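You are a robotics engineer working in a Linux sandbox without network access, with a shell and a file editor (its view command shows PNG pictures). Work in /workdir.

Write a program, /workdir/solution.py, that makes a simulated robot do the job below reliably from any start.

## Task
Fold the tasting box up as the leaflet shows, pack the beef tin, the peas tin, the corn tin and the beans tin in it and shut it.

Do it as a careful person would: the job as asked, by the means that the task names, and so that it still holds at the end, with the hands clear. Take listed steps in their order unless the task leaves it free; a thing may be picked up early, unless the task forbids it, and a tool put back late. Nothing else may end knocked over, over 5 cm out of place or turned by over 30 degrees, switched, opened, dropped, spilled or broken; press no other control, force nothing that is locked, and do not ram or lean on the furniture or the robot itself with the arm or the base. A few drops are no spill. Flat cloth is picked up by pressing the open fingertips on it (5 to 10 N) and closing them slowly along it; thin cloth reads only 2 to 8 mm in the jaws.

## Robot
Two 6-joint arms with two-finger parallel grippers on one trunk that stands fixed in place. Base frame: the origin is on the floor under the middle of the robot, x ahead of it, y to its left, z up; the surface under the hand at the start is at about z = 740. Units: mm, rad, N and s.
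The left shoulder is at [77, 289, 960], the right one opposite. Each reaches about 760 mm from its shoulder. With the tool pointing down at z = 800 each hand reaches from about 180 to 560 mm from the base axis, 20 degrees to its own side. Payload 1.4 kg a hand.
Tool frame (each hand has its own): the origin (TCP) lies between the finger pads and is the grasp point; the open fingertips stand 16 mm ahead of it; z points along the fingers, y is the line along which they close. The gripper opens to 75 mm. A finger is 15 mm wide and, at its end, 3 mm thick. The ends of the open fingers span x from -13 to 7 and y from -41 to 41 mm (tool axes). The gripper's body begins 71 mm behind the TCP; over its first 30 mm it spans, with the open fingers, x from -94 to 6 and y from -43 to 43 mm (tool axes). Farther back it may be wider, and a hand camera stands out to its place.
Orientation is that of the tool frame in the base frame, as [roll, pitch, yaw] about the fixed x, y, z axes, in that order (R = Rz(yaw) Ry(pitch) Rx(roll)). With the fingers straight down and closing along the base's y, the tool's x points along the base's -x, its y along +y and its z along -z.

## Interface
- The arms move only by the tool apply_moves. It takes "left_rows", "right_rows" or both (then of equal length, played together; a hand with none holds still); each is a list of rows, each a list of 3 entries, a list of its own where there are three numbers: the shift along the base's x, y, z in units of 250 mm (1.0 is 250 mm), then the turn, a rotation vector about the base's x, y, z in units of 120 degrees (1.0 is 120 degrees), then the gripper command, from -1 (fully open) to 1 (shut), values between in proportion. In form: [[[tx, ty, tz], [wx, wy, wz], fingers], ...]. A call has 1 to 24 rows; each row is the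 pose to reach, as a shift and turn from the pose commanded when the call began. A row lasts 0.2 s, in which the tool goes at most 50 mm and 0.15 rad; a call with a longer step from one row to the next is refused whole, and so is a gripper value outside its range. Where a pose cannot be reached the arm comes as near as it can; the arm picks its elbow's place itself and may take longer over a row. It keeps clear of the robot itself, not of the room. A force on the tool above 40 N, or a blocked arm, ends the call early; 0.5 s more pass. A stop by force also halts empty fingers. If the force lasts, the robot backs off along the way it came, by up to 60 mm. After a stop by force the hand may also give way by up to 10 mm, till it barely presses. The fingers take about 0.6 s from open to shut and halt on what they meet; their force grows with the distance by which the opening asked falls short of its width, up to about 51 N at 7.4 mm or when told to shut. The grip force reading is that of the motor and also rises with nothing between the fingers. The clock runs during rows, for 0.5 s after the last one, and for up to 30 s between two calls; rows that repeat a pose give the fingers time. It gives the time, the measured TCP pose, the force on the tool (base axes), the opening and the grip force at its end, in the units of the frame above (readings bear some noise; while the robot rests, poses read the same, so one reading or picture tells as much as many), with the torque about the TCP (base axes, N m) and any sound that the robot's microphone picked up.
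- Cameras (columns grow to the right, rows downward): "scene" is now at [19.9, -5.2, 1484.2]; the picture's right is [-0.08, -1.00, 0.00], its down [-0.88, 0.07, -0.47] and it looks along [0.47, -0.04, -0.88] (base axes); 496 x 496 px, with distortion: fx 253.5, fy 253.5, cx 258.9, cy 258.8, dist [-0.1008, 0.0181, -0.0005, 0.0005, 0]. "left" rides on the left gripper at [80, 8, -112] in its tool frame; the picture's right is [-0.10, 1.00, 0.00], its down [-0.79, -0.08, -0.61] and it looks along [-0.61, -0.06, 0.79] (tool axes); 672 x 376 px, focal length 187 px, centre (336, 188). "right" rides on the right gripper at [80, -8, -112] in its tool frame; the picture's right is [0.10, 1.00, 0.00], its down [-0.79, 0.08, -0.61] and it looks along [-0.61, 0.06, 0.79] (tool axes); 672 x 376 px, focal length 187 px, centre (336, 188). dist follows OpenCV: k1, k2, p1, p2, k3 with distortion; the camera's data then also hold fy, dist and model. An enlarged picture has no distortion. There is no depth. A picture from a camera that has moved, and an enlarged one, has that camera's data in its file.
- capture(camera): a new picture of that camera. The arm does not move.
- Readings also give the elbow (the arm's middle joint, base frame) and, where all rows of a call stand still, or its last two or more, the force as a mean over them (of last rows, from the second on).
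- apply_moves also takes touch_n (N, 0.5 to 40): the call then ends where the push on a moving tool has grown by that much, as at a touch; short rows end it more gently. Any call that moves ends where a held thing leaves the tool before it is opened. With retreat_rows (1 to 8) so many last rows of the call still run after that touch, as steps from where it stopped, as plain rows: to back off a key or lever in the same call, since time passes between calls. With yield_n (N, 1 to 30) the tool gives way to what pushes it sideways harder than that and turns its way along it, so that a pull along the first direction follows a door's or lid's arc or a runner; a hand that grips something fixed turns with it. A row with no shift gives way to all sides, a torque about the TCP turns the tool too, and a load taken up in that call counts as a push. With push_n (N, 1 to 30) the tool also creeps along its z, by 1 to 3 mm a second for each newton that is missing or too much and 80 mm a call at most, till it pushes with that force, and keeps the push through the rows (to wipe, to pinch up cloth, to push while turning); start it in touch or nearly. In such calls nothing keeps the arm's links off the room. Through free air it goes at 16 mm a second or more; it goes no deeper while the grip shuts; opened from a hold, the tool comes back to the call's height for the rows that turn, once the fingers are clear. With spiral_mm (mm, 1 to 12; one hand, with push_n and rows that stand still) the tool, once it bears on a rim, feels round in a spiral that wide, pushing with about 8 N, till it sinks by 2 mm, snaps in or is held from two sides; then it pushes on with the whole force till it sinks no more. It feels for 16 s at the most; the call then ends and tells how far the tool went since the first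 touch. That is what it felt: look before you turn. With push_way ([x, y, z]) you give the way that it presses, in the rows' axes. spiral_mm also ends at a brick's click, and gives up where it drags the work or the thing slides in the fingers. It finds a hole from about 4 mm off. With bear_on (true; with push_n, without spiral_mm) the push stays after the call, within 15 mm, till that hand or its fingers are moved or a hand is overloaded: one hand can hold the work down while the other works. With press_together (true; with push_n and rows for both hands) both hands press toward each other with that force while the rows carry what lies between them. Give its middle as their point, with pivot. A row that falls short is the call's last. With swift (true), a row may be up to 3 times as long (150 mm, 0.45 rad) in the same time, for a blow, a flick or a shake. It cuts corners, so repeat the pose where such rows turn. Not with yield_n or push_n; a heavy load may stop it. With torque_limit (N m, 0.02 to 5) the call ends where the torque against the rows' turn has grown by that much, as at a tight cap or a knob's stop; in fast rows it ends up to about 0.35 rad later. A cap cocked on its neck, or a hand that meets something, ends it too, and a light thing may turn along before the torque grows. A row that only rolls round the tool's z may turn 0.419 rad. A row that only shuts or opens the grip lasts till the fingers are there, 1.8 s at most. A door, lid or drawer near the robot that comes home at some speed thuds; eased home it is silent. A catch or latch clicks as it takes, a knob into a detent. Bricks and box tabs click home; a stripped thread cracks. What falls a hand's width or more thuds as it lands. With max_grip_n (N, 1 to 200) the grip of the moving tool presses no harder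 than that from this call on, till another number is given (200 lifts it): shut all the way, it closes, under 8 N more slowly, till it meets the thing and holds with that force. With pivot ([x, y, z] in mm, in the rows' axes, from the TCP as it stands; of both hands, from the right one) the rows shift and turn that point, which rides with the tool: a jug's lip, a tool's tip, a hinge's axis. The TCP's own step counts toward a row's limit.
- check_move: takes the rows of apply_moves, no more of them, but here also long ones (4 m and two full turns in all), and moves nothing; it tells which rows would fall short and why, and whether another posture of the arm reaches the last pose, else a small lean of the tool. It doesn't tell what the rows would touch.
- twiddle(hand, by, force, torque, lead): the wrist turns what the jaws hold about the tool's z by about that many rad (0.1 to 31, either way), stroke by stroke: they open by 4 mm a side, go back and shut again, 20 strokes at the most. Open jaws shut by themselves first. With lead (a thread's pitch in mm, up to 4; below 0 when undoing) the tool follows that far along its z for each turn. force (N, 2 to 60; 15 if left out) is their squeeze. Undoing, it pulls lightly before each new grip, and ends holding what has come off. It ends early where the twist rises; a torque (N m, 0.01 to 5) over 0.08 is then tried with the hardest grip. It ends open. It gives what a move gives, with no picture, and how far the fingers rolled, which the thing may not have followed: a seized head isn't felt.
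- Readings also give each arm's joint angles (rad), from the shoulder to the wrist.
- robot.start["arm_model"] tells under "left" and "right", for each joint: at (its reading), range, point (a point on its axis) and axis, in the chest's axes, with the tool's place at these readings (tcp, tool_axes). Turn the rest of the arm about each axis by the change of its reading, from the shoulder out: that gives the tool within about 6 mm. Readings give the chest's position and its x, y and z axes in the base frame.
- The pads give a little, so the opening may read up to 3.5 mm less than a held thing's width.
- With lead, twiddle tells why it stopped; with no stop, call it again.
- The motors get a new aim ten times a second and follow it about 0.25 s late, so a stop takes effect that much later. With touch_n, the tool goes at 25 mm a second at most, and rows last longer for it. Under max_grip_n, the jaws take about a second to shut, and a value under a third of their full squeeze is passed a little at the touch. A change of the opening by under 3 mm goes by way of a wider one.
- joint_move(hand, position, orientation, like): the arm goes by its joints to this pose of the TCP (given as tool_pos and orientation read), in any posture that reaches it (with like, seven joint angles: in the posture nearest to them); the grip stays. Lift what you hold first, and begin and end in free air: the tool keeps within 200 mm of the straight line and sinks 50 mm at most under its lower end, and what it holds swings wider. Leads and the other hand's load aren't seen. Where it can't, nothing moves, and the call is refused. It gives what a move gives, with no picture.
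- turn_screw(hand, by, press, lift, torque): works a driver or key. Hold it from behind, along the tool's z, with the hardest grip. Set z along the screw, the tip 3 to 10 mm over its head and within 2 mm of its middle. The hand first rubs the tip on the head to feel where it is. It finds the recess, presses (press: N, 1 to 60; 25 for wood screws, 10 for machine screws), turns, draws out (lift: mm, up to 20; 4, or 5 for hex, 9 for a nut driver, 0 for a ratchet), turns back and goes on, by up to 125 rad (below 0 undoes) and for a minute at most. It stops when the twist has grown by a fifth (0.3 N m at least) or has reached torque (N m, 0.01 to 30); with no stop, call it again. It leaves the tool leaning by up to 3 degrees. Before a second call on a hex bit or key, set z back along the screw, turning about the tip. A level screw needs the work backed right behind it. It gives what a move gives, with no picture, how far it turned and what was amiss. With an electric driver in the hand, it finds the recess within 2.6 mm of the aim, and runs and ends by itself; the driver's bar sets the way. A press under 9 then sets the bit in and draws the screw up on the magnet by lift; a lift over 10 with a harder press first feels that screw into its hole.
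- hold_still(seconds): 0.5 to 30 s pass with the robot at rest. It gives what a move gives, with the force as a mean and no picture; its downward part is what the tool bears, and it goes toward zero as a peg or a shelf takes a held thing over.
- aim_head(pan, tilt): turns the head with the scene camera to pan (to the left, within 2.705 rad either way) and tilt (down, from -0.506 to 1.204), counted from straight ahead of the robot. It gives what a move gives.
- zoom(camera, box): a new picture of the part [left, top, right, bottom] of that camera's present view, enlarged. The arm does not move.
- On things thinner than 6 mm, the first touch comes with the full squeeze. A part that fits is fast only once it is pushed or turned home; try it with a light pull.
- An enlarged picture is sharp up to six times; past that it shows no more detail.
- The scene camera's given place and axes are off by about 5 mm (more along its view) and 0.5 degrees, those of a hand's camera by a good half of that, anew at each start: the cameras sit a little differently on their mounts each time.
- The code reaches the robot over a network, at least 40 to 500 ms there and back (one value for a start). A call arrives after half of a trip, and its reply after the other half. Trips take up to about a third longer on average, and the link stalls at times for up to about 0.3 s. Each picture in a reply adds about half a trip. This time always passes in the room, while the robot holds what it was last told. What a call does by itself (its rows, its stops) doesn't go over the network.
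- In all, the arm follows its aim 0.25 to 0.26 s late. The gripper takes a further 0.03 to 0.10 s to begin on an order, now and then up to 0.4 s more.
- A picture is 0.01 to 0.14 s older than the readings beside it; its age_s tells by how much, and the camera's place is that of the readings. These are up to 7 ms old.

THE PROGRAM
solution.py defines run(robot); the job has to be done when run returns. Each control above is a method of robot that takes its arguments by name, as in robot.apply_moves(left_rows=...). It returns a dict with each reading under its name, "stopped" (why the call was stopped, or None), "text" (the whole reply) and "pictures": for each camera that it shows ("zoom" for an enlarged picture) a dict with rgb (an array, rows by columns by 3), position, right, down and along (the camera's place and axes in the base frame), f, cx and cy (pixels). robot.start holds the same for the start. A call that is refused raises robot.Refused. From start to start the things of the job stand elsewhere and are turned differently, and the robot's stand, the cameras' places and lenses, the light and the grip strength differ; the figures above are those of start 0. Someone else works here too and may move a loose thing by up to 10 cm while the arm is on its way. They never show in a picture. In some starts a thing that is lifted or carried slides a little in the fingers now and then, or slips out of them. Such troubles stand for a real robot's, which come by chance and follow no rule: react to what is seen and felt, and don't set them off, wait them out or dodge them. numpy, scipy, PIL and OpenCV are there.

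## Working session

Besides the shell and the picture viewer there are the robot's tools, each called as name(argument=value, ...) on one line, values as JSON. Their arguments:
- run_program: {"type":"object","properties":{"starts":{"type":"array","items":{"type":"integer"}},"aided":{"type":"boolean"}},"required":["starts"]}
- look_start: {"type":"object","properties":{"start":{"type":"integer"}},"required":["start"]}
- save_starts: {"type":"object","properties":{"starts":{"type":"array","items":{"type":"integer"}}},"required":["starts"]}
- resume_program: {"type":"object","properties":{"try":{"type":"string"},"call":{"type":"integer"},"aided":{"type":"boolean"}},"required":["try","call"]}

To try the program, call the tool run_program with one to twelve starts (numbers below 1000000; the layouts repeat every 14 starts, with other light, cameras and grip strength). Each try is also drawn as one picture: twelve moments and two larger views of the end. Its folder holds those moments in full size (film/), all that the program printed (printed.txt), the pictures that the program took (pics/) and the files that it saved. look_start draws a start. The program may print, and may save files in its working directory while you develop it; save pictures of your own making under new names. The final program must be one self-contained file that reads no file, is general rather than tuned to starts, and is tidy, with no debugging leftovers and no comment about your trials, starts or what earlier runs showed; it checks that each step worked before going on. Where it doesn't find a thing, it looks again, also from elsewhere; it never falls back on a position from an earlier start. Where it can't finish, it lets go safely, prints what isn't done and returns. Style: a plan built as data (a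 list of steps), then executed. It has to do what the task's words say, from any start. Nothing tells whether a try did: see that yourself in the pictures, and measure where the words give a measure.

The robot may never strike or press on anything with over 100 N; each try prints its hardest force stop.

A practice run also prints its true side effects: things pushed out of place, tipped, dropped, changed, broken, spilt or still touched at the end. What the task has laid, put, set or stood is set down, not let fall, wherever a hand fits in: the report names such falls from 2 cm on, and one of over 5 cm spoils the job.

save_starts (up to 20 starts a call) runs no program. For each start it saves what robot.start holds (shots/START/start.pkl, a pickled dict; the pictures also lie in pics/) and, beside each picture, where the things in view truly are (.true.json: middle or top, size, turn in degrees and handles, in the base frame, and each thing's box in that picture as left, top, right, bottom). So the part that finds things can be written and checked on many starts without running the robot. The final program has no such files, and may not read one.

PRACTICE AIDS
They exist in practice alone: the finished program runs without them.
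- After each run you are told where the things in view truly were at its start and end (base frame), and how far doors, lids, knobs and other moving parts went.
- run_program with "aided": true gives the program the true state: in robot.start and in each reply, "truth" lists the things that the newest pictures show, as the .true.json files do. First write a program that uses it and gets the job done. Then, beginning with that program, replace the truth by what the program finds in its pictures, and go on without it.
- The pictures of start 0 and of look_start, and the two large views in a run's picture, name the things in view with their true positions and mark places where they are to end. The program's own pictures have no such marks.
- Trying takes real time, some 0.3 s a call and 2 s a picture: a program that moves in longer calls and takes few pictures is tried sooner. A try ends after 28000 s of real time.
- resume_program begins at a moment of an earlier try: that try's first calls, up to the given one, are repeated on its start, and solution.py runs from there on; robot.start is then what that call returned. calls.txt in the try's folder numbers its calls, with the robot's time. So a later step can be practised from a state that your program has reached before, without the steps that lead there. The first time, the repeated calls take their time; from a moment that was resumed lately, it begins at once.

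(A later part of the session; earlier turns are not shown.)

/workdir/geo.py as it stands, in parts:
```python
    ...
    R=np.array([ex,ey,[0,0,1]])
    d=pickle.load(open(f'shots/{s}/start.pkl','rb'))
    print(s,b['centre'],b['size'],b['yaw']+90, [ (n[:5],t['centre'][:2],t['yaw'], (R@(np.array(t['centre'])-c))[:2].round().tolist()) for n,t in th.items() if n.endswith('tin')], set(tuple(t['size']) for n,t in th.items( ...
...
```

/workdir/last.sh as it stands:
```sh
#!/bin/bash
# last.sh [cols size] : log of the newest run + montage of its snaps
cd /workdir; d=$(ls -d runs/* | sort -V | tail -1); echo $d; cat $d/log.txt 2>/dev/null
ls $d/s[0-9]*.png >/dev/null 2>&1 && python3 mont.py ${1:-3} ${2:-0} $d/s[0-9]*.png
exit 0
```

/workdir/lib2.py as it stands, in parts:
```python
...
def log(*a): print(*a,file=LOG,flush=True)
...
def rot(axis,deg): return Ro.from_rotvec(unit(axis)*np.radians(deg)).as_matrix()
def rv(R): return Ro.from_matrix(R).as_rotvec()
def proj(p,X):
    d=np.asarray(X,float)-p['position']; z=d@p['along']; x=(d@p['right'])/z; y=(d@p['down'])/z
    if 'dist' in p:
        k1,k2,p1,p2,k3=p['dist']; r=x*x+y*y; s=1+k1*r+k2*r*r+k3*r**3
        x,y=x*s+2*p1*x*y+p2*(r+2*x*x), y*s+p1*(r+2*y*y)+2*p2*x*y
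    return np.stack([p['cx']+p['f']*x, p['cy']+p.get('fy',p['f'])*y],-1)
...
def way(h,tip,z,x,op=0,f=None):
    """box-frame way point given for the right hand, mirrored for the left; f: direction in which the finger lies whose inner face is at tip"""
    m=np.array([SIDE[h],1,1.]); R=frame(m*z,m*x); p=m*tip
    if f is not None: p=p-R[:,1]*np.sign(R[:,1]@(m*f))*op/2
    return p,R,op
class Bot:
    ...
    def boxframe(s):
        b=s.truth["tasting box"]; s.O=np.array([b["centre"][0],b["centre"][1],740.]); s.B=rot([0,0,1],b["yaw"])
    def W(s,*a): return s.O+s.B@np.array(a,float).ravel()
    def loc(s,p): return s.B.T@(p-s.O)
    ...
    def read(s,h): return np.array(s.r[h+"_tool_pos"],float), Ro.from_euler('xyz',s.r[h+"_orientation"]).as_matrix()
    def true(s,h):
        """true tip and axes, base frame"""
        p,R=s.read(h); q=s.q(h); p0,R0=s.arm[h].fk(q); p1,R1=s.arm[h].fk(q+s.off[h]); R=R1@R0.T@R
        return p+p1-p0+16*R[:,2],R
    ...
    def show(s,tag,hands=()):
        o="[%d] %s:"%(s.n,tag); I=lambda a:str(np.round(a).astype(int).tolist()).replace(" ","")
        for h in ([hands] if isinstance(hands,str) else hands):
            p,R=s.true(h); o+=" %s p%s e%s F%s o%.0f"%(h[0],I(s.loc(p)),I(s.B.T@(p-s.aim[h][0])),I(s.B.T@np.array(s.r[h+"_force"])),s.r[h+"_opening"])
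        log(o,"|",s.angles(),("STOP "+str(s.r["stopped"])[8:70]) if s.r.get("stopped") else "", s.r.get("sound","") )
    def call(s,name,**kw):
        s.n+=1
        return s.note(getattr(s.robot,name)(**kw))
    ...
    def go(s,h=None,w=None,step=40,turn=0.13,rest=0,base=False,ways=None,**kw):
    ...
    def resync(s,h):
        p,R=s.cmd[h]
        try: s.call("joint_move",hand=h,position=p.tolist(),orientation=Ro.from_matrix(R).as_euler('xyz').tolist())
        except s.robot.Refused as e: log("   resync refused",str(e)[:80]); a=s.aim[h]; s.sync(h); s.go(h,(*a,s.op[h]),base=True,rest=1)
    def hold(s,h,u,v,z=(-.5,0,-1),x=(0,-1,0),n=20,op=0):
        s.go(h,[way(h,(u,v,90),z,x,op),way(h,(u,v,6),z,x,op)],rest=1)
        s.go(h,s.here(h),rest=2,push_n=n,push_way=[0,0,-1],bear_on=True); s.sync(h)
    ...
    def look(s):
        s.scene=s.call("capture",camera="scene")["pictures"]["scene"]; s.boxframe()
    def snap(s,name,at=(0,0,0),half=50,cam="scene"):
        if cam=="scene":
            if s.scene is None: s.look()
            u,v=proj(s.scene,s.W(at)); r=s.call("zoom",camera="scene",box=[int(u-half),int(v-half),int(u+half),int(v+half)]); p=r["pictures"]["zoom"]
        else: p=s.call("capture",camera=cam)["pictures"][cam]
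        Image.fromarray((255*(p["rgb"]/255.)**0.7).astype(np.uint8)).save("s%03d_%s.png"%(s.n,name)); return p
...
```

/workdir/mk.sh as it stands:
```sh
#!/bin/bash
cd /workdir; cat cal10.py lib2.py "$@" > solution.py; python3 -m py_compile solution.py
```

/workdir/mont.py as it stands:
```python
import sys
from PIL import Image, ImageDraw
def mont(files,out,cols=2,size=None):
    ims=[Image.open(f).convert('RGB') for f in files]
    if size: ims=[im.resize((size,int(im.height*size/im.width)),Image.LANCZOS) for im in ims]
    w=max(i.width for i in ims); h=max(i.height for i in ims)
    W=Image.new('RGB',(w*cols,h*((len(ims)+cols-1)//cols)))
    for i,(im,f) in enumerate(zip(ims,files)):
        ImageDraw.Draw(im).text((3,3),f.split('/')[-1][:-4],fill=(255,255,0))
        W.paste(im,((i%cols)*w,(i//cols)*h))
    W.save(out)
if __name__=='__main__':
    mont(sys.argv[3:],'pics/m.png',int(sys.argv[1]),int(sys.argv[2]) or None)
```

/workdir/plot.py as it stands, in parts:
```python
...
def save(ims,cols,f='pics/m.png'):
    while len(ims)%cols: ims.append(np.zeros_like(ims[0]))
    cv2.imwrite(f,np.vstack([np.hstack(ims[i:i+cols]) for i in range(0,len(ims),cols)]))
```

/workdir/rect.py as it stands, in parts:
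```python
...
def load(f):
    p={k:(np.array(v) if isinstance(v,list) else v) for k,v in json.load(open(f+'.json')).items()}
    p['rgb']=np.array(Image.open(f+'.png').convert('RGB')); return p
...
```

```bash
cd /workdir; ./last.sh 2
```

```text
runs/024_start10
[6] push: r p[28,-123,9] e[13,-32,-2] F[4,-12,6] o75 | LBE=69 LFE=79 LS=61 RBE=68 RFE=80 RS=61 box[ 8 10  1] y-87 t0  
[7] lift: r p[15,-71,65] e[0,-2,0] F[-1,1,-2] o75 | FW=1 LBE=69 LFE=79 LS=61 RBE=68 RFE=80 RS=61 box[ 9 13  1] y-86 t0  
   resync refused it found no way there; nothing moved
[10] off: r p[17,-148,60] e[2,13,3] F[-3,1,-1] o75 | FW=1 LBE=69 LFE=79 LS=61 RBE=68 RFE=80 RS=61 box[ 9 12  1] y-86 t0  
   TEXT 11 
   TEXT 12 
[12] under: r p[2,-135,64] e[-18,25,55] F[4,-2,1] o0 | FW=1 LBE=69 LFE=79 LS=61 RBE=68 RFE=80 RS=61 box[1 0 1] y-86 t0  
   TEXT 13 
[13] th20: r p[0,-114,80] e[-20,28,54] F[2,-1,-1] o0 | FW=1 LBE=69 LFE=79 LS=61 RBE=68 RFE=80 RS=61 box[1 0 1] y-86 t0  
   TEXT 14 
[14] th45: r p[0,-96,105] e[-20,29,52] F[0,1,-2] o0 | FW=1 LBE=69 LFE=79 LS=61 RBE=68 RFE=80 RS=61 box[1 0 1] y-86 t0  
   TEXT 15 
[15] th70: r p[-1,-71,125] e[-21,28,56] F[4,-3,0] o0 | FW=1 LBE=69 LFE=79 LS=61 RBE=68 RFE=80 RS=61 box[1 0 1] y-86 t0  
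   TEXT 16 
[16] th90: r p[-1,-44,130] e[-21,30,56] F[3,-3,-1] o0 | FW=1 LBE=69 LFE=79 LS=61 RBE=68 RFE=80 RS=61 box[1 0 1] y-86 t0  
   TEXT 17 
[17] ph20: r p[0,-45,130] e[-20,24,51] F[4,-3,0] o11 | FW=1 LBE=69 LFE=79 LS=61 RBE=68 RFE=80 RS=61 box[1 0 1] y-86 t0  
   TEXT 18 
[18] ph40: r p[1,-45,129] e[-19,18,58] F[-2,0,1] o27 | FW=1 LBE=69 LFE=79 LS=61 RBE=68 RFE=80 RS=61 box[1 0 1] y-86 t0  
   TEXT 19 
[19] ph60: r p[1,-44,129] e[-19,15,68] F[4,-3,0] o36 | FW=1 LBE=69 LFE=79 LS=61 RBE=68 RFE=80 RS=61 box[1 0 1] y-86 t0  
   TEXT 20 
[20] ph80: r p[2,-43,118] e[-18,15,69] F[1,0,2] o45 | FW=1 LBE=69 LFE=79 LS=61 RBE=68 RFE=80 RS=61 box[1 0 1] y-86 t0  
   TEXT 21 
[21] ph100: r p[1,-43,112] e[-19,15,76] F[0,-1,1] o45 | FW=1 LBE=69 LFE=79 LS=61 RBE=68 RFE=80 RS=61 box[1 0 1] y-86 t0  
   TEXT 24 
[24] ph115: r p[2,-43,111] e[-18,13,81] F[0,1,1] o42 | FW=1 LBE=69 LFE=79 LS=61 RBE=68 RFE=80 RS=61 box[1 0 1] y-86 t0  
   TEXT 25 
[25] ph130: r p[2,-46,102] e[-18,13,80] F[-2,1,0] o35 | FW=1 LBE=69 LFE=79 LS=61 RBE=68 RFE=80 RS=61 box[1 0 1] y-86 t0  
   TEXT 26 
[26] ph145: r p[1,-48,98] e[-19,14,81] F[0,1,2] o28 | FW=1 LBE=69 LFE=79 LS=61 RBE=68 RFE=80 RS=61 box[1 0 1] y-86 t0  
   TEXT 27 
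[27] ph160: r p[1,-52,93] e[-19,14,80] F[-1,1,1] o20 | FW=1 LBE=69 LFE=79 LS=61 RBE=68 RFE=80 RS=61 box[1 0 1] y-86 t0  
   TEXT 28 
[28] ph175: r p[2,-57,90] e[-18,14,78] F[-4,2,-1] o10 | FW=1 LBE=69 LFE=79 LS=61 RBE=68 RFE=80 RS=61 box[2 0 1] y-86 t0  
```

View /workdir/pics/m.png

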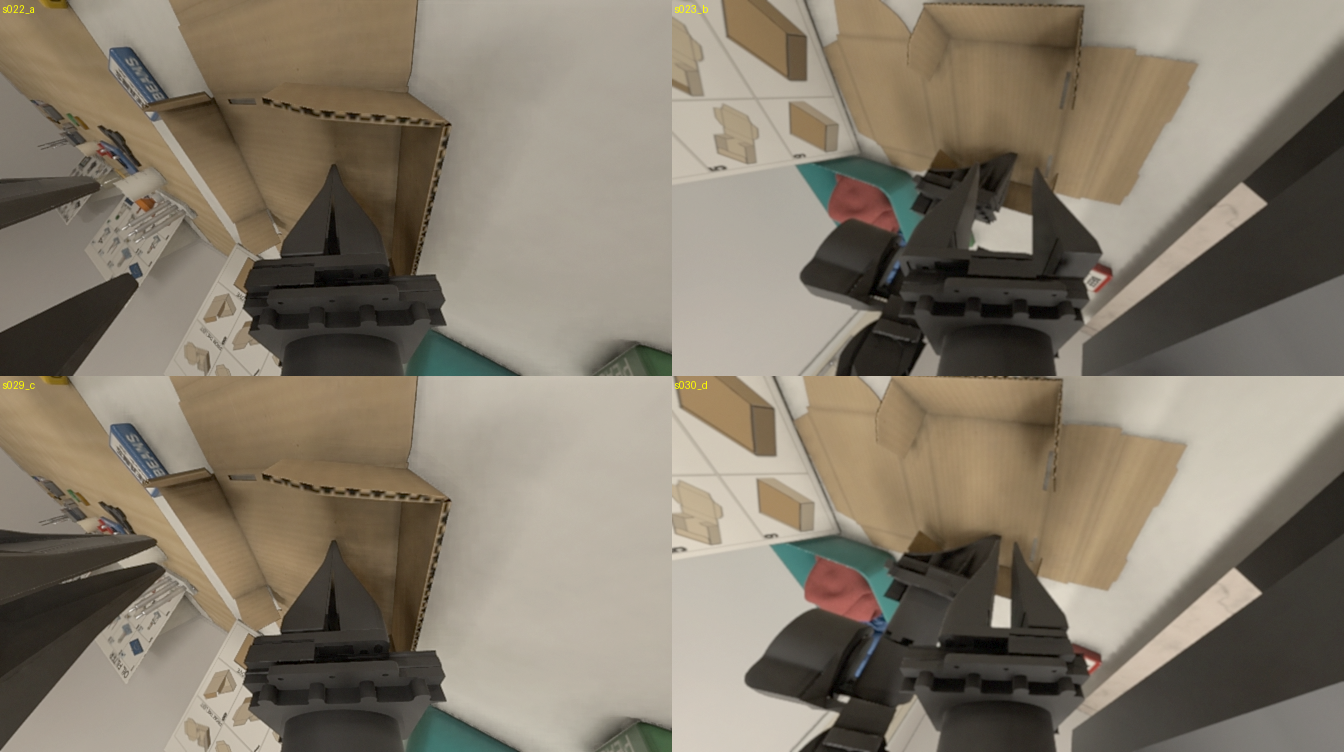

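```bash
cd /workdir; head -3 runs/024_start10/calls.txt | cut -c1-200; tail -32 runs/024_start10/calls.txt | head -9 | cut -c1-100
cat > e8.py <<'E'
def run(robot):
    b=Bot(robot); b.look(); h="right"; b.only=["FW","WT","IW"]
    def tipzoom(name):
        p=b.call("capture",camera=h)["pictures"][h]
        r=b.call("zoom",camera=h,box=[385,140,485,200]); Image.fromarray(r["pictures"]["zoom"]["rgb"]).save("s%03d_%s.png"%(b.n,name))
    def st(tag):
        p,R=b.true(h); R=b.B.T@R; p=b.loc(p); s=np.sign(-R[1,1])
        log(tag,[(p+R@[x,s*37.5,0]).round(1).tolist() for x in(-6,7)],"z",R[:,2].round(2).tolist(),"F",b.B.T@b.r[h+"_force"],[b.truth[n]["now"] for n in("front wall","wall top","inner wall")])
    st("push"); tipzoom("push")
    for k in range(6):
        b.call("apply_moves",right_rows=[[[0,0,3/250],[0,0,0],-1]]); st("up")
        if k in(1,3,5): tipzoom("up")
E
./mk.sh st.py e8.py
```

```text
1 1.5 s apply_moves
2 1.6 s capture
3 4.0 s apply_moves
98 155.6 s capture
99 155.7 s zoom
100 155.5 s capture
101 155.8 s capture
102 158.2 s apply_moves
103 159.4 s apply_moves
104 163.5 s apply_moves
105 164.7 s apply_moves
106 167.1 s apply_moves
```

resume_program(try="024_start10", call=106, aided=true)

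```text
start 10: the program ran to its end; ended at 174 s after 15 calls; force stops 0; side effects: tasting box is still touched; tasting box inner is still touched; picture: runs/025_start10/film.png
truly, at the start (base frame, mm): tasting box middle [403.0, 40.0, 741.0], turned -86.0 degrees; beef tin middle [214.0, 257.0, 750.0], turned 88.0 degrees; tasting box inside top [405.0, 40.0, 743.0], turned -86.0 degrees; peas tin middle [488.0, 292.0, 750.0], turned 14.0 degrees; corn tin middle [229.0, -272.0, 750.0], turned -59.0 degrees; beans tin middle [345.0, -193.0, 750.0], turned -159.0 degrees; tasting box right front ear middle [311.0, -77.0, 741.0], turned to -0.0 degrees (shut 90.0, open 0.0); tasting box right side middle [410.0, -70.0, 741.0], turned to 0.0 degrees (shut 90.0, open 0.0); tasting box left front ear middle [296.0, 143.0, 741.0], turned to -0.0 degrees (shut 90.0, open 0.0); tasting box right back ear middle [507.0, -63.0, 741.0], turned to 0.0 degrees (shut 90.0, open 0.0); tasting box left side middle [396.0, 150.0, 741.0], turned to 0.0 degrees (shut 90.0, open 0.0); tasting box front wall middle [306.0, 33.0, 741.0], turned to -0.0 degrees (shut 90.0, open 0.0); tasting box wall top middle [279.0, 31.0, 741.0], turned to -0.0 degrees (shut 90.0, open 0.0); tasting box inner wall middle [252.0, 30.0, 741.0], turned to 0.0 degrees (shut 90.0, open 0.0); tasting box back wall middle [501.0, 46.0, 741.0], turned to -0.0 degrees (shut 90.0, open 0.0); tasting box left back ear middle [493.0, 156.0, 741.0], turned to 0.0 degrees (shut 90.0, open 0.0)
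truly, at the end (base frame, mm): tasting box middle [414.0, 30.0, 741.0], turned -86.0 degrees; beef tin middle [214.0, 257.0, 750.0], turned 88.0 degrees; tasting box inside top [415.0, 30.0, 743.0], turned -86.0 degrees; peas tin middle [488.0, 292.0, 750.0], turned 14.0 degrees; corn tin middle [229.0, -272.0, 750.0], turned -59.0 degrees; beans tin middle [345.0, -193.0, 750.0], turned -159.0 degrees; tasting box inner wall middle [263.0, 20.0, 749.0], turned to 2.4 degrees (shut 90.0, open 0.0); tasting box wall top middle [289.0, 22.0, 745.0], turned to 2.9 degrees (shut 90.0, open 0.0); tasting box front wall middle [316.0, 23.0, 743.0], turned to 4.1 degrees (shut 90.0, open 0.0); tasting box left side middle [407.0, 127.0, 762.0], turned to 61.2 degrees (shut 90.0, open 0.0); tasting box left front ear middle [333.0, 97.0, 776.0], turned to 78.6 degrees (shut 90.0, open 0.0); tasting box right front ear middle [343.0, -48.0, 776.0], turned to 80.5 degrees (shut 90.0, open 0.0); tasting box left back ear middle [489.0, 111.0, 774.0], turned to 69.0 degrees (shut 90.0, open 0.0); tasting box back wall middle [511.0, 36.0, 741.0], turned to 0.1 degrees (shut 90.0, open 0.0); tasting box right side middle [420.0, -68.0, 762.0], turned to 61.0 degrees (shut 90.0, open 0.0); tasting box right back ear middle [499.0, -42.0, 774.0], turned to 68.3 degrees (shut 90.0, open 0.0)
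truly, parts that move: tasting box right front ear turns from 90 (shut) to 0 (open) degrees: -0 at the start, -0 to 80.5 on the way, 80.5 at the end; tasting box right side turns from 90 (shut) to 0 (open) degrees: 0 at the start, 0 to 61 on the way, 61 at the end; tasting box left front ear turns from 90 (shut) to 0 (open) degrees: -0 at the start, -0 to 78.8 on the way, 78.6 at the end; tasting box right back ear turns from 90 (shut) to 0 (open) degrees: 0 at the start, 0 to 68.3 on the way, 68.3 at the end; tasting box left side turns from 90 (shut) to 0 (open) degrees: 0 at the start, 0 to 61.2 on the way, 61.2 at the end; tasting box front wall turns from 90 (shut) to 0 (open) degrees: -0 at the start, -0 to 4.1 on the way, 4.1 at the end; tasting box wall top turns from 90 (shut) to 0 (open) degrees: -0 at the start, -0 to 2.9 on the way, 2.9 at the end; tasting box inner wall turns from 90 (shut) to 0 (open) degrees: 0 at the start, 0 to 2.4 on the way, 2.4 at the end
```

```bash
cd /workdir; ./last.sh 2 600
```

```text
runs/025_start10
push [[10.4, -169.1, 0.1], [23.4, -169.5, 0.6]] z [0.04, 0.23, -0.97] F [  3.6 -12.    7.1] [0.0, -0.0, -0.0]
up [[10.5, -168.7, 0.6], [23.5, -169.0, 1.1]] z [0.04, 0.22, -0.97] F [-0.9 -9.   3.6] [0.0, -0.0, -0.0]
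up [[11.1, -168.2, 1.2], [24.1, -168.5, 1.7]] z [0.04, 0.22, -0.97] F [ 0.4 -8.1 -1.2] [0.1, -0.0, -0.0]
up [[11.0, -167.9, 2.9], [24.0, -168.2, 3.4]] z [0.04, 0.22, -0.97] F [ 1.1 -7.5 -3.3] [0.8, -0.0, -0.0]
up [[11.0, -168.0, 5.8], [24.0, -168.3, 6.3]] z [0.04, 0.22, -0.97] F [ 1.2 -7.9 -2.4] [2.1, 0.4, 0.1]
up [[11.0, -167.6, 9.5], [24.0, -167.8, 10.0]] z [0.04, 0.23, -0.97] F [-1.  -7.4 -1.9] [3.1, 1.8, 1.4]
up [[11.1, -167.2, 11.9], [24.1, -167.4, 12.4]] z [0.04, 0.23, -0.97] F [ 0.4 -7.4 -2.2] [3.7, 2.6, 2.2]
```

View /workdir/pics/m.png

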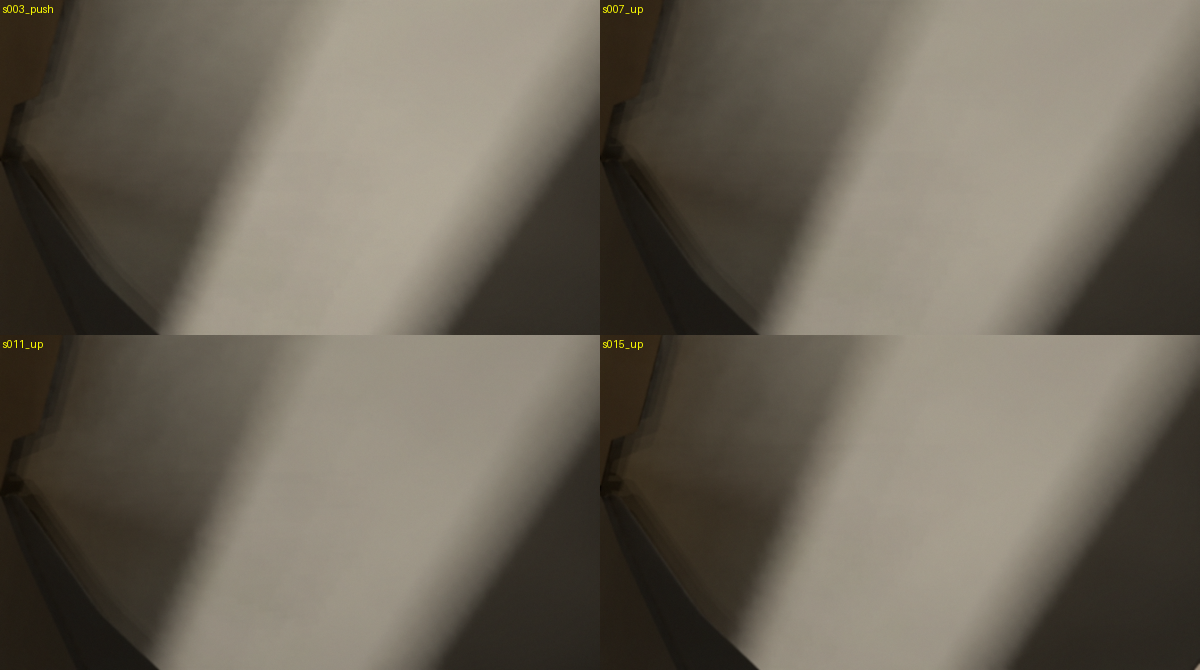

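```bash
cd /workdir; cat > e9.py <<'E'
import re
def run(robot):
    b=Bot(robot); h="right"; tn=lambda a:np.tan(np.radians(a)); b.B=rot([0,0,1],-90); b.O=np.array([0,0,740.])
    p0,R0=b.read(h)
    def rows(ws): return [[((b.W(w[0])-16*(b.B@w[1])[:,2]-p0)/250).tolist(),(rv(b.B@w[1]@R0.T)/np.radians(120)).tolist(),0] for w in ws]
    def scan(tag,z,x,u,w,vs):
        r=b.call("check_move",right_rows=rows([way(h,(u,v,w),z,x) for v in vs])); t=r["text"]; m=re.search(r"row (\d+)",t)
        log(tag,"u",u,"w",w,"->",vs[int(m.group(1))-1] if m else "all ok",t[t.find("(row"):][:70] if m else "")
    for tilt,lean in((0,0),(20,0),(20,25),(35,0),(35,25),(50,10)):
        for w in(10,80): scan("near t%d l%d"%(tilt,lean),(-tn(lean),tn(tilt),-1),(1,0,0),20,w,list(range(400,160,-10)))
    for tilt in(0,20,40):
        scan("near x=-v lean%d"%tilt,(-tn(tilt),0,-1),(0,-1,0),100,10,list(range(400,160,-10)))
    for tilt,lean in((0,0),(-15,0),(-15,25),(-30,0),(-30,25),(20,0),(20,25),(40,25)):
        for w in(10,120): scan("far t%d l%d"%(tilt,lean),(-tn(lean),tn(tilt),-1),(1,0,0),20,w,list(range(330,800,20)))
    for lean in(0,30,60,80):
        for w in(60,150): scan("far x=-v lean%d"%lean,(-tn(lean),0,-1),(0,-1,0),100,w,list(range(330,800,20)))
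E
./mk.sh st.py e9.py
```

```text
(no output)
```

resume_program(try="021_start10", call=100, aided=true)

```text
start 10: the program ran to its end; ended at 159 s after 39 calls; force stops 0; side effects: none; picture: runs/026_start10/film.png
truly, at the start (base frame, mm): tasting box middle [403.0, 40.0, 741.0], turned -86.0 degrees; beef tin middle [214.0, 257.0, 750.0], turned 88.0 degrees; tasting box inside top [405.0, 40.0, 743.0], turned -86.0 degrees; peas tin middle [488.0, 292.0, 750.0], turned 14.0 degrees; corn tin middle [229.0, -272.0, 750.0], turned -59.0 degrees; beans tin middle [345.0, -193.0, 750.0], turned -159.0 degrees; tasting box right front ear middle [311.0, -77.0, 741.0], turned to -0.0 degrees (shut 90.0, open 0.0); tasting box right side middle [410.0, -70.0, 741.0], turned to 0.0 degrees (shut 90.0, open 0.0); tasting box left front ear middle [296.0, 143.0, 741.0], turned to -0.0 degrees (shut 90.0, open 0.0); tasting box right back ear middle [507.0, -63.0, 741.0], turned to 0.0 degrees (shut 90.0, open 0.0); tasting box left side middle [396.0, 150.0, 741.0], turned to 0.0 degrees (shut 90.0, open 0.0); tasting box front wall middle [306.0, 33.0, 741.0], turned to -0.0 degrees (shut 90.0, open 0.0); tasting box wall top middle [279.0, 31.0, 741.0], turned to -0.0 degrees (shut 90.0, open 0.0); tasting box inner wall middle [252.0, 30.0, 741.0], turned to 0.0 degrees (shut 90.0, open 0.0); tasting box back wall middle [501.0, 46.0, 741.0], turned to -0.0 degrees (shut 90.0, open 0.0); tasting box left back ear middle [493.0, 156.0, 741.0], turned to 0.0 degrees (shut 90.0, open 0.0)
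truly, at the end (base frame, mm): tasting box middle [402.0, 38.0, 741.0], turned -88.0 degrees; beef tin middle [214.0, 257.0, 750.0], turned 88.0 degrees; tasting box inside top [404.0, 38.0, 743.0], turned -88.0 degrees; peas tin middle [488.0, 292.0, 750.0], turned 14.0 degrees; corn tin middle [229.0, -272.0, 750.0], turned -59.0 degrees; beans tin middle [345.0, -193.0, 750.0], turned -159.0 degrees; tasting box left front ear middle [324.0, 110.0, 776.0], turned to 78.8 degrees (shut 90.0, open 0.0); tasting box left side middle [400.0, 137.0, 762.0], turned to 59.9 degrees (shut 90.0, open 0.0); tasting box left back ear middle [477.0, 116.0, 775.0], turned to 76.8 degrees (shut 90.0, open 0.0); tasting box right front ear middle [329.0, -36.0, 776.0], turned to 80.5 degrees (shut 90.0, open 0.0); tasting box right side middle [405.0, -60.0, 762.0], turned to 61.0 degrees (shut 90.0, open 0.0); tasting box front wall middle [305.0, 36.0, 742.0], turned to 0.0 degrees (shut 90.0, open 0.0); tasting box wall top middle [278.0, 35.0, 742.0], turned to -0.0 degrees (shut 90.0, open 0.0); tasting box inner wall middle [251.0, 34.0, 742.0], turned to -0.0 degrees (shut 90.0, open 0.0); tasting box right back ear middle [485.0, -36.0, 774.0], turned to 68.3 degrees (shut 90.0, open 0.0); tasting box back wall middle [500.0, 41.0, 742.0], turned to 0.1 degrees (shut 90.0, open 0.0)
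truly, parts that move: tasting box right front ear turns from 90 (shut) to 0 (open) degrees: -0 at the start, -0 to 80.5 on the way, 80.5 at the end; tasting box right side turns from 90 (shut) to 0 (open) degrees: 0 at the start, 0 to 61 on the way, 61 at the end; tasting box left front ear turns from 90 (shut) to 0 (open) degrees: -0 at the start, -0 to 78.8 on the way, 78.8 at the end; tasting box right back ear turns from 90 (shut) to 0 (open) degrees: 0 at the start, 0 to 68.3 on the way, 68.3 at the end; tasting box left side turns from 90 (shut) to 0 (open) degrees: 0 at the start, 0 to 59.9 on the way, 59.9 at the end; tasting box front wall turns from 90 (shut) to 0 (open) degrees: -0 at the start, -0 to -0 on the way, 0 at the end; tasting box wall top turns from 90 (shut) to 0 (open) degrees: -0 at the start, -0 to -0 on the way, -0 at the end; tasting box inner wall turns from 90 (shut) to 0 (open) degrees: 0 at the start, 0 to 0 on the way, -0 at the end
```

```bash
cd /workdir; ./last.sh 2 600
```

```text
runs/026_start10
near t0 l0 u 20 w 10 -> 200 (row 21: the arm would meet the robot's body; short by 11.0 mm and 0.0
near t0 l0 u 20 w 80 -> 170 (row 24: the arm would meet the robot's body; short by 6.0 mm and 0.0 
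near t20 l0 u 20 w 10 -> 230 (row 18: the arm would meet the robot's body; short by 11.0 mm and 0.0
near t20 l0 u 20 w 80 -> 190 (row 22: the arm would meet the robot's body; short by 5.0 mm and 0.0 
near t20 l25 u 20 w 10 -> 240 (row 17: the arm would meet the robot's body; short by 10.0 mm and 0.0
near t20 l25 u 20 w 80 -> 190 (row 22: the arm would meet the robot's body; short by 7.0 mm and 0.0 
near t35 l0 u 20 w 10 -> 270 (row 14: the arm would meet the robot's body; short by 5.0 mm and 0.0 
near t35 l0 u 20 w 80 -> 210 (row 20: the arm would meet the robot's body; short by 8.0 mm and 0.0 
near t35 l25 u 20 w 10 -> 270 (row 14: the arm would meet the robot's body; short by 5.0 mm and 0.0 
near t35 l25 u 20 w 80 -> 230 (row 18: the arm would meet the robot's body; short by 5.0 mm and 0.0 
near t50 l10 u 20 w 10 -> 330 (row 8: the arm would meet the robot's body; short by 10.0 mm and 0.0 
near t50 l10 u 20 w 80 -> 270 (row 14: the arm would meet the robot's body; short by 7.0 mm and 0.0 
near x=-v lean0 u 100 w 10 -> all ok 
near x=-v lean20 u 100 w 10 -> all ok 
near x=-v lean40 u 100 w 10 -> 260 (row 15: the arm would meet the robot's body; short by 7.0 mm and 0.0 
far t0 l0 u 20 w 10 -> 510 (row 10: the arm can't take that pose from this posture; short by 21.0
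far t0 l0 u 20 w 120 -> 470 (row 8: joint 4 at its end (1 is at the shoulder); short by 11.0 mm an
far t-15 l0 u 20 w 10 -> 430 (row 6: joint 4 at its end (1 is at the shoulder); short by 8.0 mm and
far t-15 l0 u 20 w 120 -> 390 (row 4: joint 4 at its end (1 is at the shoulder); short by 21.0 mm an
far t-15 l25 u 20 w 10 -> 510 (row 10: the arm can't take that pose from this posture; short by 21.0
far t-15 l25 u 20 w 120 -> 470 (row 8: joint 4 at its end (1 is at the shoulder); short by 6.0 mm and
far t-30 l0 u 20 w 10 -> 350 (row 2: joint 4 at its end (1 is at the shoulder); short by 5.0 mm and
far t-30 l0 u 20 w 120 -> 330 (row 1: joint 4 at its end (1 is at the shoulder); short by 37.0 mm an
far t-30 l25 u 20 w 10 -> 430 (row 6: joint 4 at its end (1 is at the shoulder); short by 11.0 mm an
far t-30 l25 u 20 w 120 -> 390 (row 4: joint 4 at its end (1 is at the shoulder); short by 12.0 mm an
far t20 l0 u 20 w 10 -> 590 (row 14: the arm can't take that pose from this posture; short by 12.0
far t20 l0 u 20 w 120 -> 570 (row 13: the arm can't take that pose from this posture; short by 16.0
far t20 l25 u 20 w 10 -> 650 (row 17: the arm is stretched; short by 9.0 mm and 0.0 rad; no clear p
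far t20 l25 u 20 w 120 -> 630 (row 16: the arm can't take that pose from this posture; short by 9.0 
far t40 l25 u 20 w 10 -> 730 (row 21: the arm is stretched; short by 21.0 mm and 0.0 rad; no clear 
far t40 l25 u 20 w 120 -> 710 (row 20: the arm is stretched; short by 10.0 mm and 0.0 rad; no clear 
far x=-v lean0 u 100 w 60 -> 510 (row 10: joint 4 at its end (1 is at the shoulder); short by 7.0 mm an
far x=-v lean0 u 100 w 150 -> 490 (row 9: joint 4 at its end (1 is at the shoulder); short by 22.0 mm an
far x=-v lean30 u 100 w 60 -> 550 (row 12: the arm can't take that pose from this posture; short by 6.0 
far x=-v lean30 u 100 w 150 -> 530 (row 11: joint 4 at its end (1 is at the shoulder); short by 6.0 mm an
far x=-v lean60 u 100 w 60 -> 570 (row 13: the arm can't take that pose from this posture; short by 9.0 
far x=-v lean60 u 100 w 150 -> 570 (row 13: the arm can't take that pose from this posture; short by 18.0
far x=-v lean80 u 100 w 60 -> 570 (row 13: the arm is stretched; short by 8.0 mm and 0.0 rad; no clear p
far x=-v lean80 u 100 w 150 -> 570 (row 13: the arm can't take that pose from this posture; short by 6.0 
```

```bash
cd /workdir
cat > top.py <<'E'
exec(open('chk.py').read())
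import json
ims=[]
for s in range(14):
    st=pickle.load(open(f'shots/{s}/start.pkl','rb')); p=st['pictures']['scene']
    X,Y=np.meshgrid(np.arange(900,100,-2.5),np.arange(550,-550,-2.5),indexing='ij')
    uv=proj(p,np.stack([X,Y,np.full_like(X,740)],-1)).astype(np.float32)
    im=cv2.remap(p['rgb'],uv[...,0],uv[...,1],cv2.INTER_CUBIC); im=(255*(im/255.)**.7).astype(np.uint8)
    f=lambda x,y:(int((550-y)/2.5),int((900-x)/2.5))
    cv2.rectangle(im,f(455-175,133),f(455+296,-133),(255,0,0),1); cv2.putText(im,str(s),(5,20),0,.7,(255,255,0),2)
    ims.append(im)
ims+=[ims[0]*0]*2
Image.fromarray(np.vstack([np.hstack(ims[i:i+4]) for i in range(0,16,4)])).save('pics/m.png')
E
python3 top.py
```

```text
(no output)
```

View /workdir/pics/m.png

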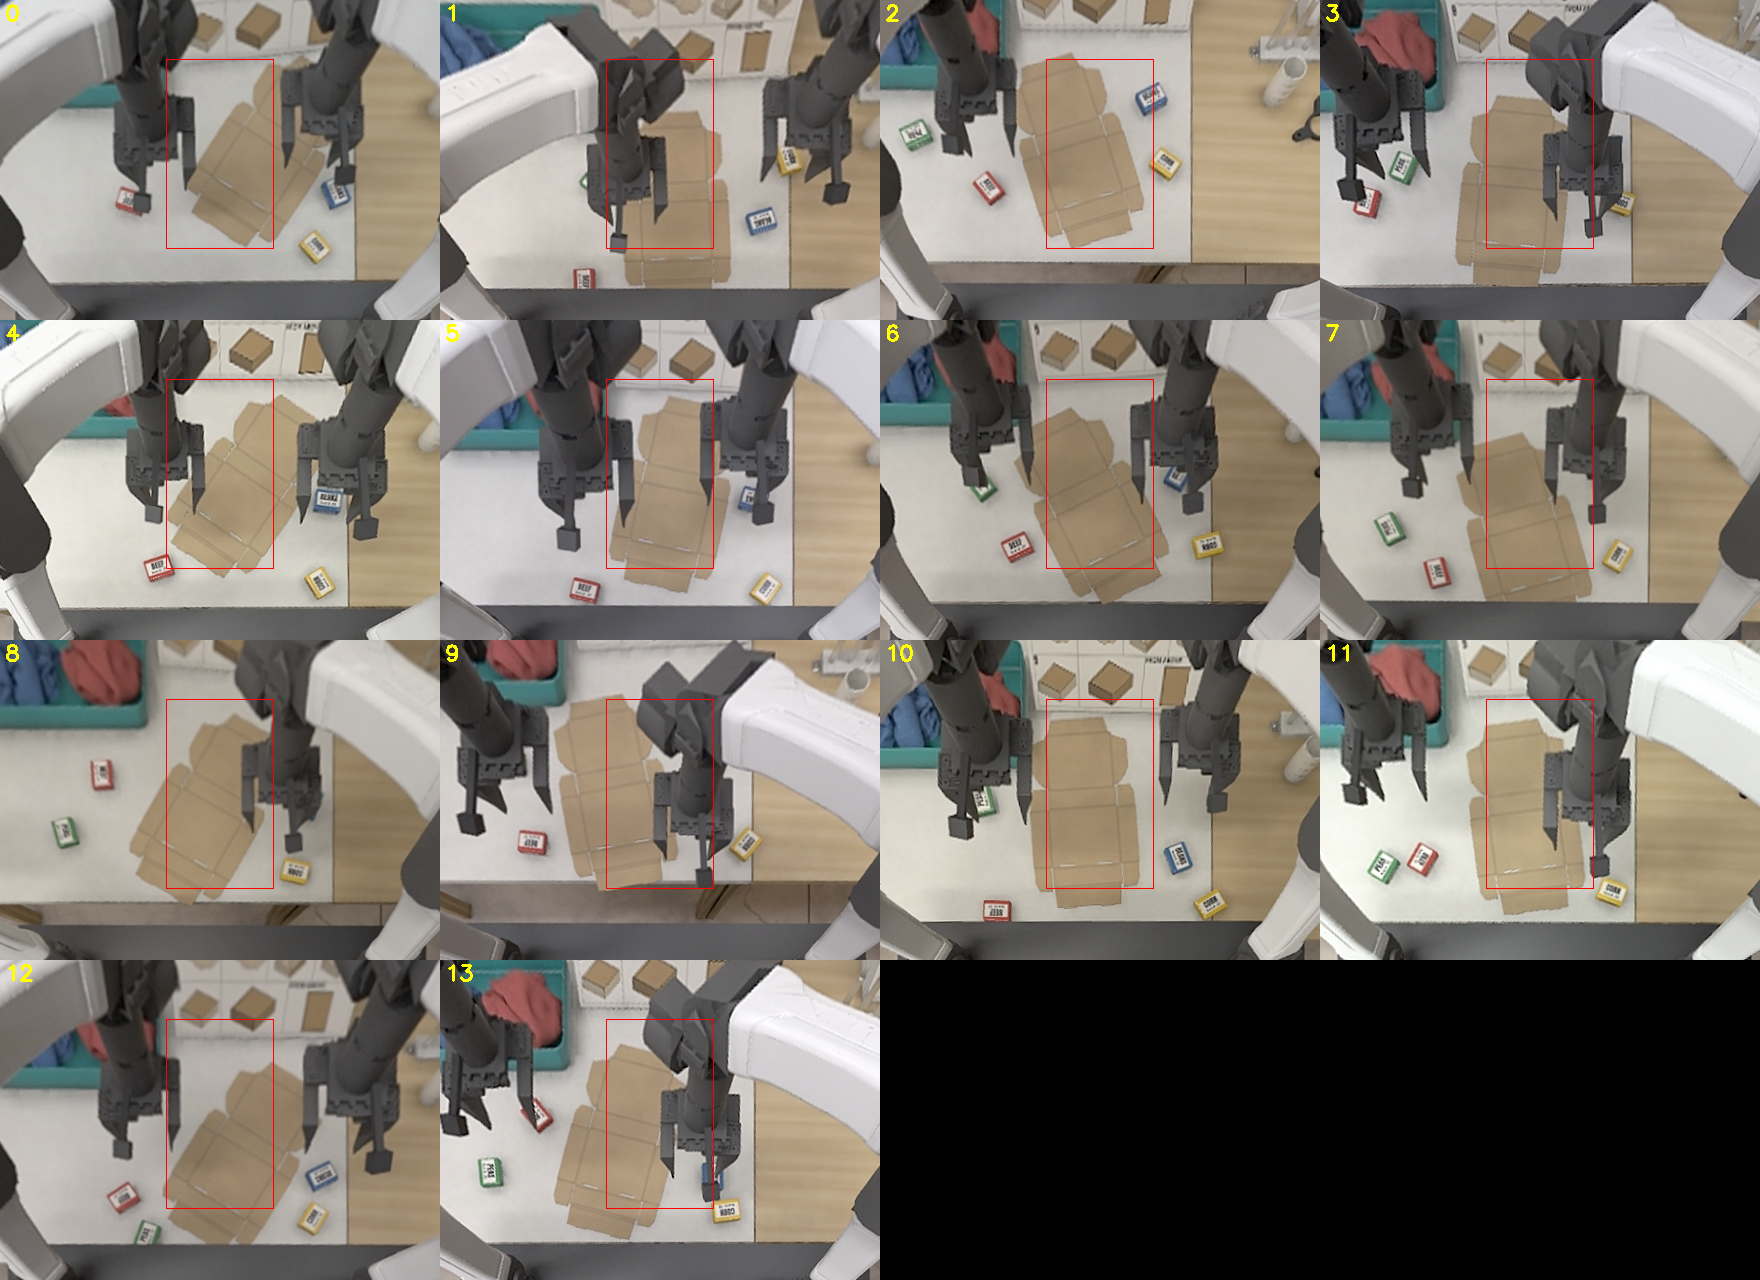

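```bash
cd /workdir
cat > e7.py <<'E'
tn=lambda a:np.tan(np.radians(a)); sn=lambda a:np.sin(np.radians(a)); cs=lambda a:np.cos(np.radians(a))
def front_lift(b):
    h="right"; g="left"; b.hold(g,35,-15); b.boxframe(); depth=48; b.only=["FW","WT","IW"]
    T=lambda r,w,t=18:way(h,(15,-171.5-r,w),(0,tn(t),-1),(1,0,0),75,(0,-1,0))
    b.go(h,[T(10,90),T(9,10)]); b.go(h,[T(8,8),T(8,-2)],step=8)
    b.go(h,T(-depth,-2),step=6,push_n=4,push_way=[0,0,-1]); b.show("push",h)
    for w in (8,14,20,26,32,38,44,50):
        b.go(h,T(-depth-1.5*(97.5-np.sqrt(97.5**2-w*w)),w),step=3); b.show("lift",h)
    b.go(h,[T(-10,50),T(4,45)]); b.resync(h); b.show("off",h); b.boxframe()
    A=lambda th,r:(-97.5+r*cs(th),1.5+r*sn(th))
    b.go(h,T(4,7),rest=1); b.show("low",h)
    for th in (5,25,50,75,95):
        b.go(h,T(*A(th,74)),step=12); b.show("th%d"%th,h)
    b.only=None; b.show("up")
    b.go(h,[T(*A(60,85)),T(*A(40,100)),T(-10,110)]); b.show("off",h)
def run(robot):
    b=Bot(robot); b.look(); h="right"; g="left"
    front_lift(b); b.boxframe(); b.only=["FW","WT","IW","LS","RS","LFE","RFE"]
    I=lambda v,w,t,op=0,lean=25:way(h,(20,v,w),(-tn(lean),tn(t),-1),(1,0,0),op,(0,1,0))
    b.go(h,[I(-150,110,15),I(-150,62,15)]); b.show("under",h)
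    for v,w in((-120,70),(-95,82),(-75,85)):
        b.go(h,I(v,w,15),step=12); b.show("in",h)
    for ph in (20,40,60,80,100):
        v=-71+36*sn(ph); w=48+36*cs(ph)
        b.go(h,I(v,w,15,v+80),step=8,rest=1); b.show("ph%d"%ph,h)
    b.snap("a",cam="left"); b.snap("b",cam="right")
    for ph in (115,130,145,160,175):
        v=-71+36*sn(ph); w=48+36*cs(ph)
        b.go(h,I(v+2,w,8,v+2+76),step=6,rest=1); b.show("ph%d"%ph,h)
    b.snap("c",cam="left"); b.snap("d",cam="right")
E
./mk.sh st.py e7.py
```

```text
(no output)
```

resume_program(try="021_start10", call=100, aided=true)

```text
start 10: the program ran to its end; ended at 208 s after 41 calls; force stops 4, the hardest at 50 N; side effects: tasting box is still touched; tasting box front is still touched; tasting box inner is still touched; picture: runs/027_start10/film.png
truly, at the start (base frame, mm): tasting box middle [403.0, 40.0, 741.0], turned -86.0 degrees; beef tin middle [214.0, 257.0, 750.0], turned 88.0 degrees; tasting box inside top [405.0, 40.0, 743.0], turned -86.0 degrees; peas tin middle [488.0, 292.0, 750.0], turned 14.0 degrees; corn tin middle [229.0, -272.0, 750.0], turned -59.0 degrees; beans tin middle [345.0, -193.0, 750.0], turned -159.0 degrees; tasting box right front ear middle [311.0, -77.0, 741.0], turned to -0.0 degrees (shut 90.0, open 0.0); tasting box right side middle [410.0, -70.0, 741.0], turned to 0.0 degrees (shut 90.0, open 0.0); tasting box left front ear middle [296.0, 143.0, 741.0], turned to -0.0 degrees (shut 90.0, open 0.0); tasting box right back ear middle [507.0, -63.0, 741.0], turned to 0.0 degrees (shut 90.0, open 0.0); tasting box left side middle [396.0, 150.0, 741.0], turned to 0.0 degrees (shut 90.0, open 0.0); tasting box front wall middle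 [306.0, 33.0, 741.0], turned to -0.0 degrees (shut 90.0, open 0.0); tasting box wall top middle [279.0, 31.0, 741.0], turned to -0.0 degrees (shut 90.0, open 0.0); tasting box inner wall middle [252.0, 30.0, 741.0], turned to 0.0 degrees (shut 90.0, open 0.0); tasting box back wall middle [501.0, 46.0, 741.0], turned to -0.0 degrees (shut 90.0, open 0.0); tasting box left back ear middle [493.0, 156.0, 741.0], turned to 0.0 degrees (shut 90.0, open 0.0)
truly, at the end (base frame, mm): tasting box middle [418.0, 30.0, 741.0], turned -86.0 degrees; beef tin middle [214.0, 257.0, 750.0], turned 88.0 degrees; peas tin middle [488.0, 292.0, 750.0], turned 14.0 degrees; corn tin middle [229.0, -272.0, 750.0], turned -59.0 degrees; beans tin middle [345.0, -193.0, 750.0], turned -159.0 degrees; tasting box wall top middle [349.0, 25.0, 788.0], turned to 90.0 degrees (shut 90.0, open 0.0); tasting box inner wall middle [376.0, 27.0, 787.0], turned to -0.1 degrees (shut 90.0, open 0.0); tasting box front wall middle [345.0, 24.0, 765.0], turned to 92.1 degrees (shut 90.0, open 0.0); tasting box left side middle [412.0, 115.0, 765.0], turned to 91.6 degrees (shut 90.0, open 0.0); tasting box left back ear middle [494.0, 96.0, 764.0], turned to 68.6 degrees (shut 90.0, open 0.0); tasting box right side middle [424.0, -56.0, 765.0], turned to 91.6 degrees (shut 90.0, open 0.0); tasting box back wall middle [516.0, 36.0, 741.0], turned to 0.0 degrees (shut 90.0, open 0.0); tasting box right back ear middle [503.0, -26.0, 764.0], turned to 68.3 degrees (shut 90.0, open 0.0); tasting box lid middle [608.0, 43.0, 742.0], turned to -0.0 degrees (shut 90.0, open 0.0); tasting box left lid wing middle [604.0, 143.0, 742.0], turned to -0.0 degrees (shut 90.0, open 0.0); tasting box right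 lid wing middle [618.0, -56.0, 742.0], turned to 0.0 degrees (shut 90.0, open 0.0)
truly, parts that move: tasting box right front ear turns from 90 (shut) to 0 (open) degrees: -0 at the start, -0 to 142.8 on the way, 142.7 at the end; tasting box right side turns from 90 (shut) to 0 (open) degrees: 0 at the start, 0 to 91.7 on the way, 91.6 at the end; tasting box left front ear turns from 90 (shut) to 0 (open) degrees: -0 at the start, -0 to 142.3 on the way, 142.3 at the end; tasting box right back ear turns from 90 (shut) to 0 (open) degrees: 0 at the start, 0 to 68.3 on the way, 68.3 at the end; tasting box left side turns from 90 (shut) to 0 (open) degrees: 0 at the start, 0 to 91.6 on the way, 91.6 at the end; tasting box front wall turns from 90 (shut) to 0 (open) degrees: -0 at the start, -0 to 92.2 on the way, 92.1 at the end; tasting box wall top turns from 90 (shut) to 0 (open) degrees: -0 at the start, -0 to 90.6 on the way, 90 at the end; tasting box inner wall turns from 90 (shut) to 0 (open) degrees: 0 at the start, -1.3 to 14.4 on the way, -0.1 at the end
```

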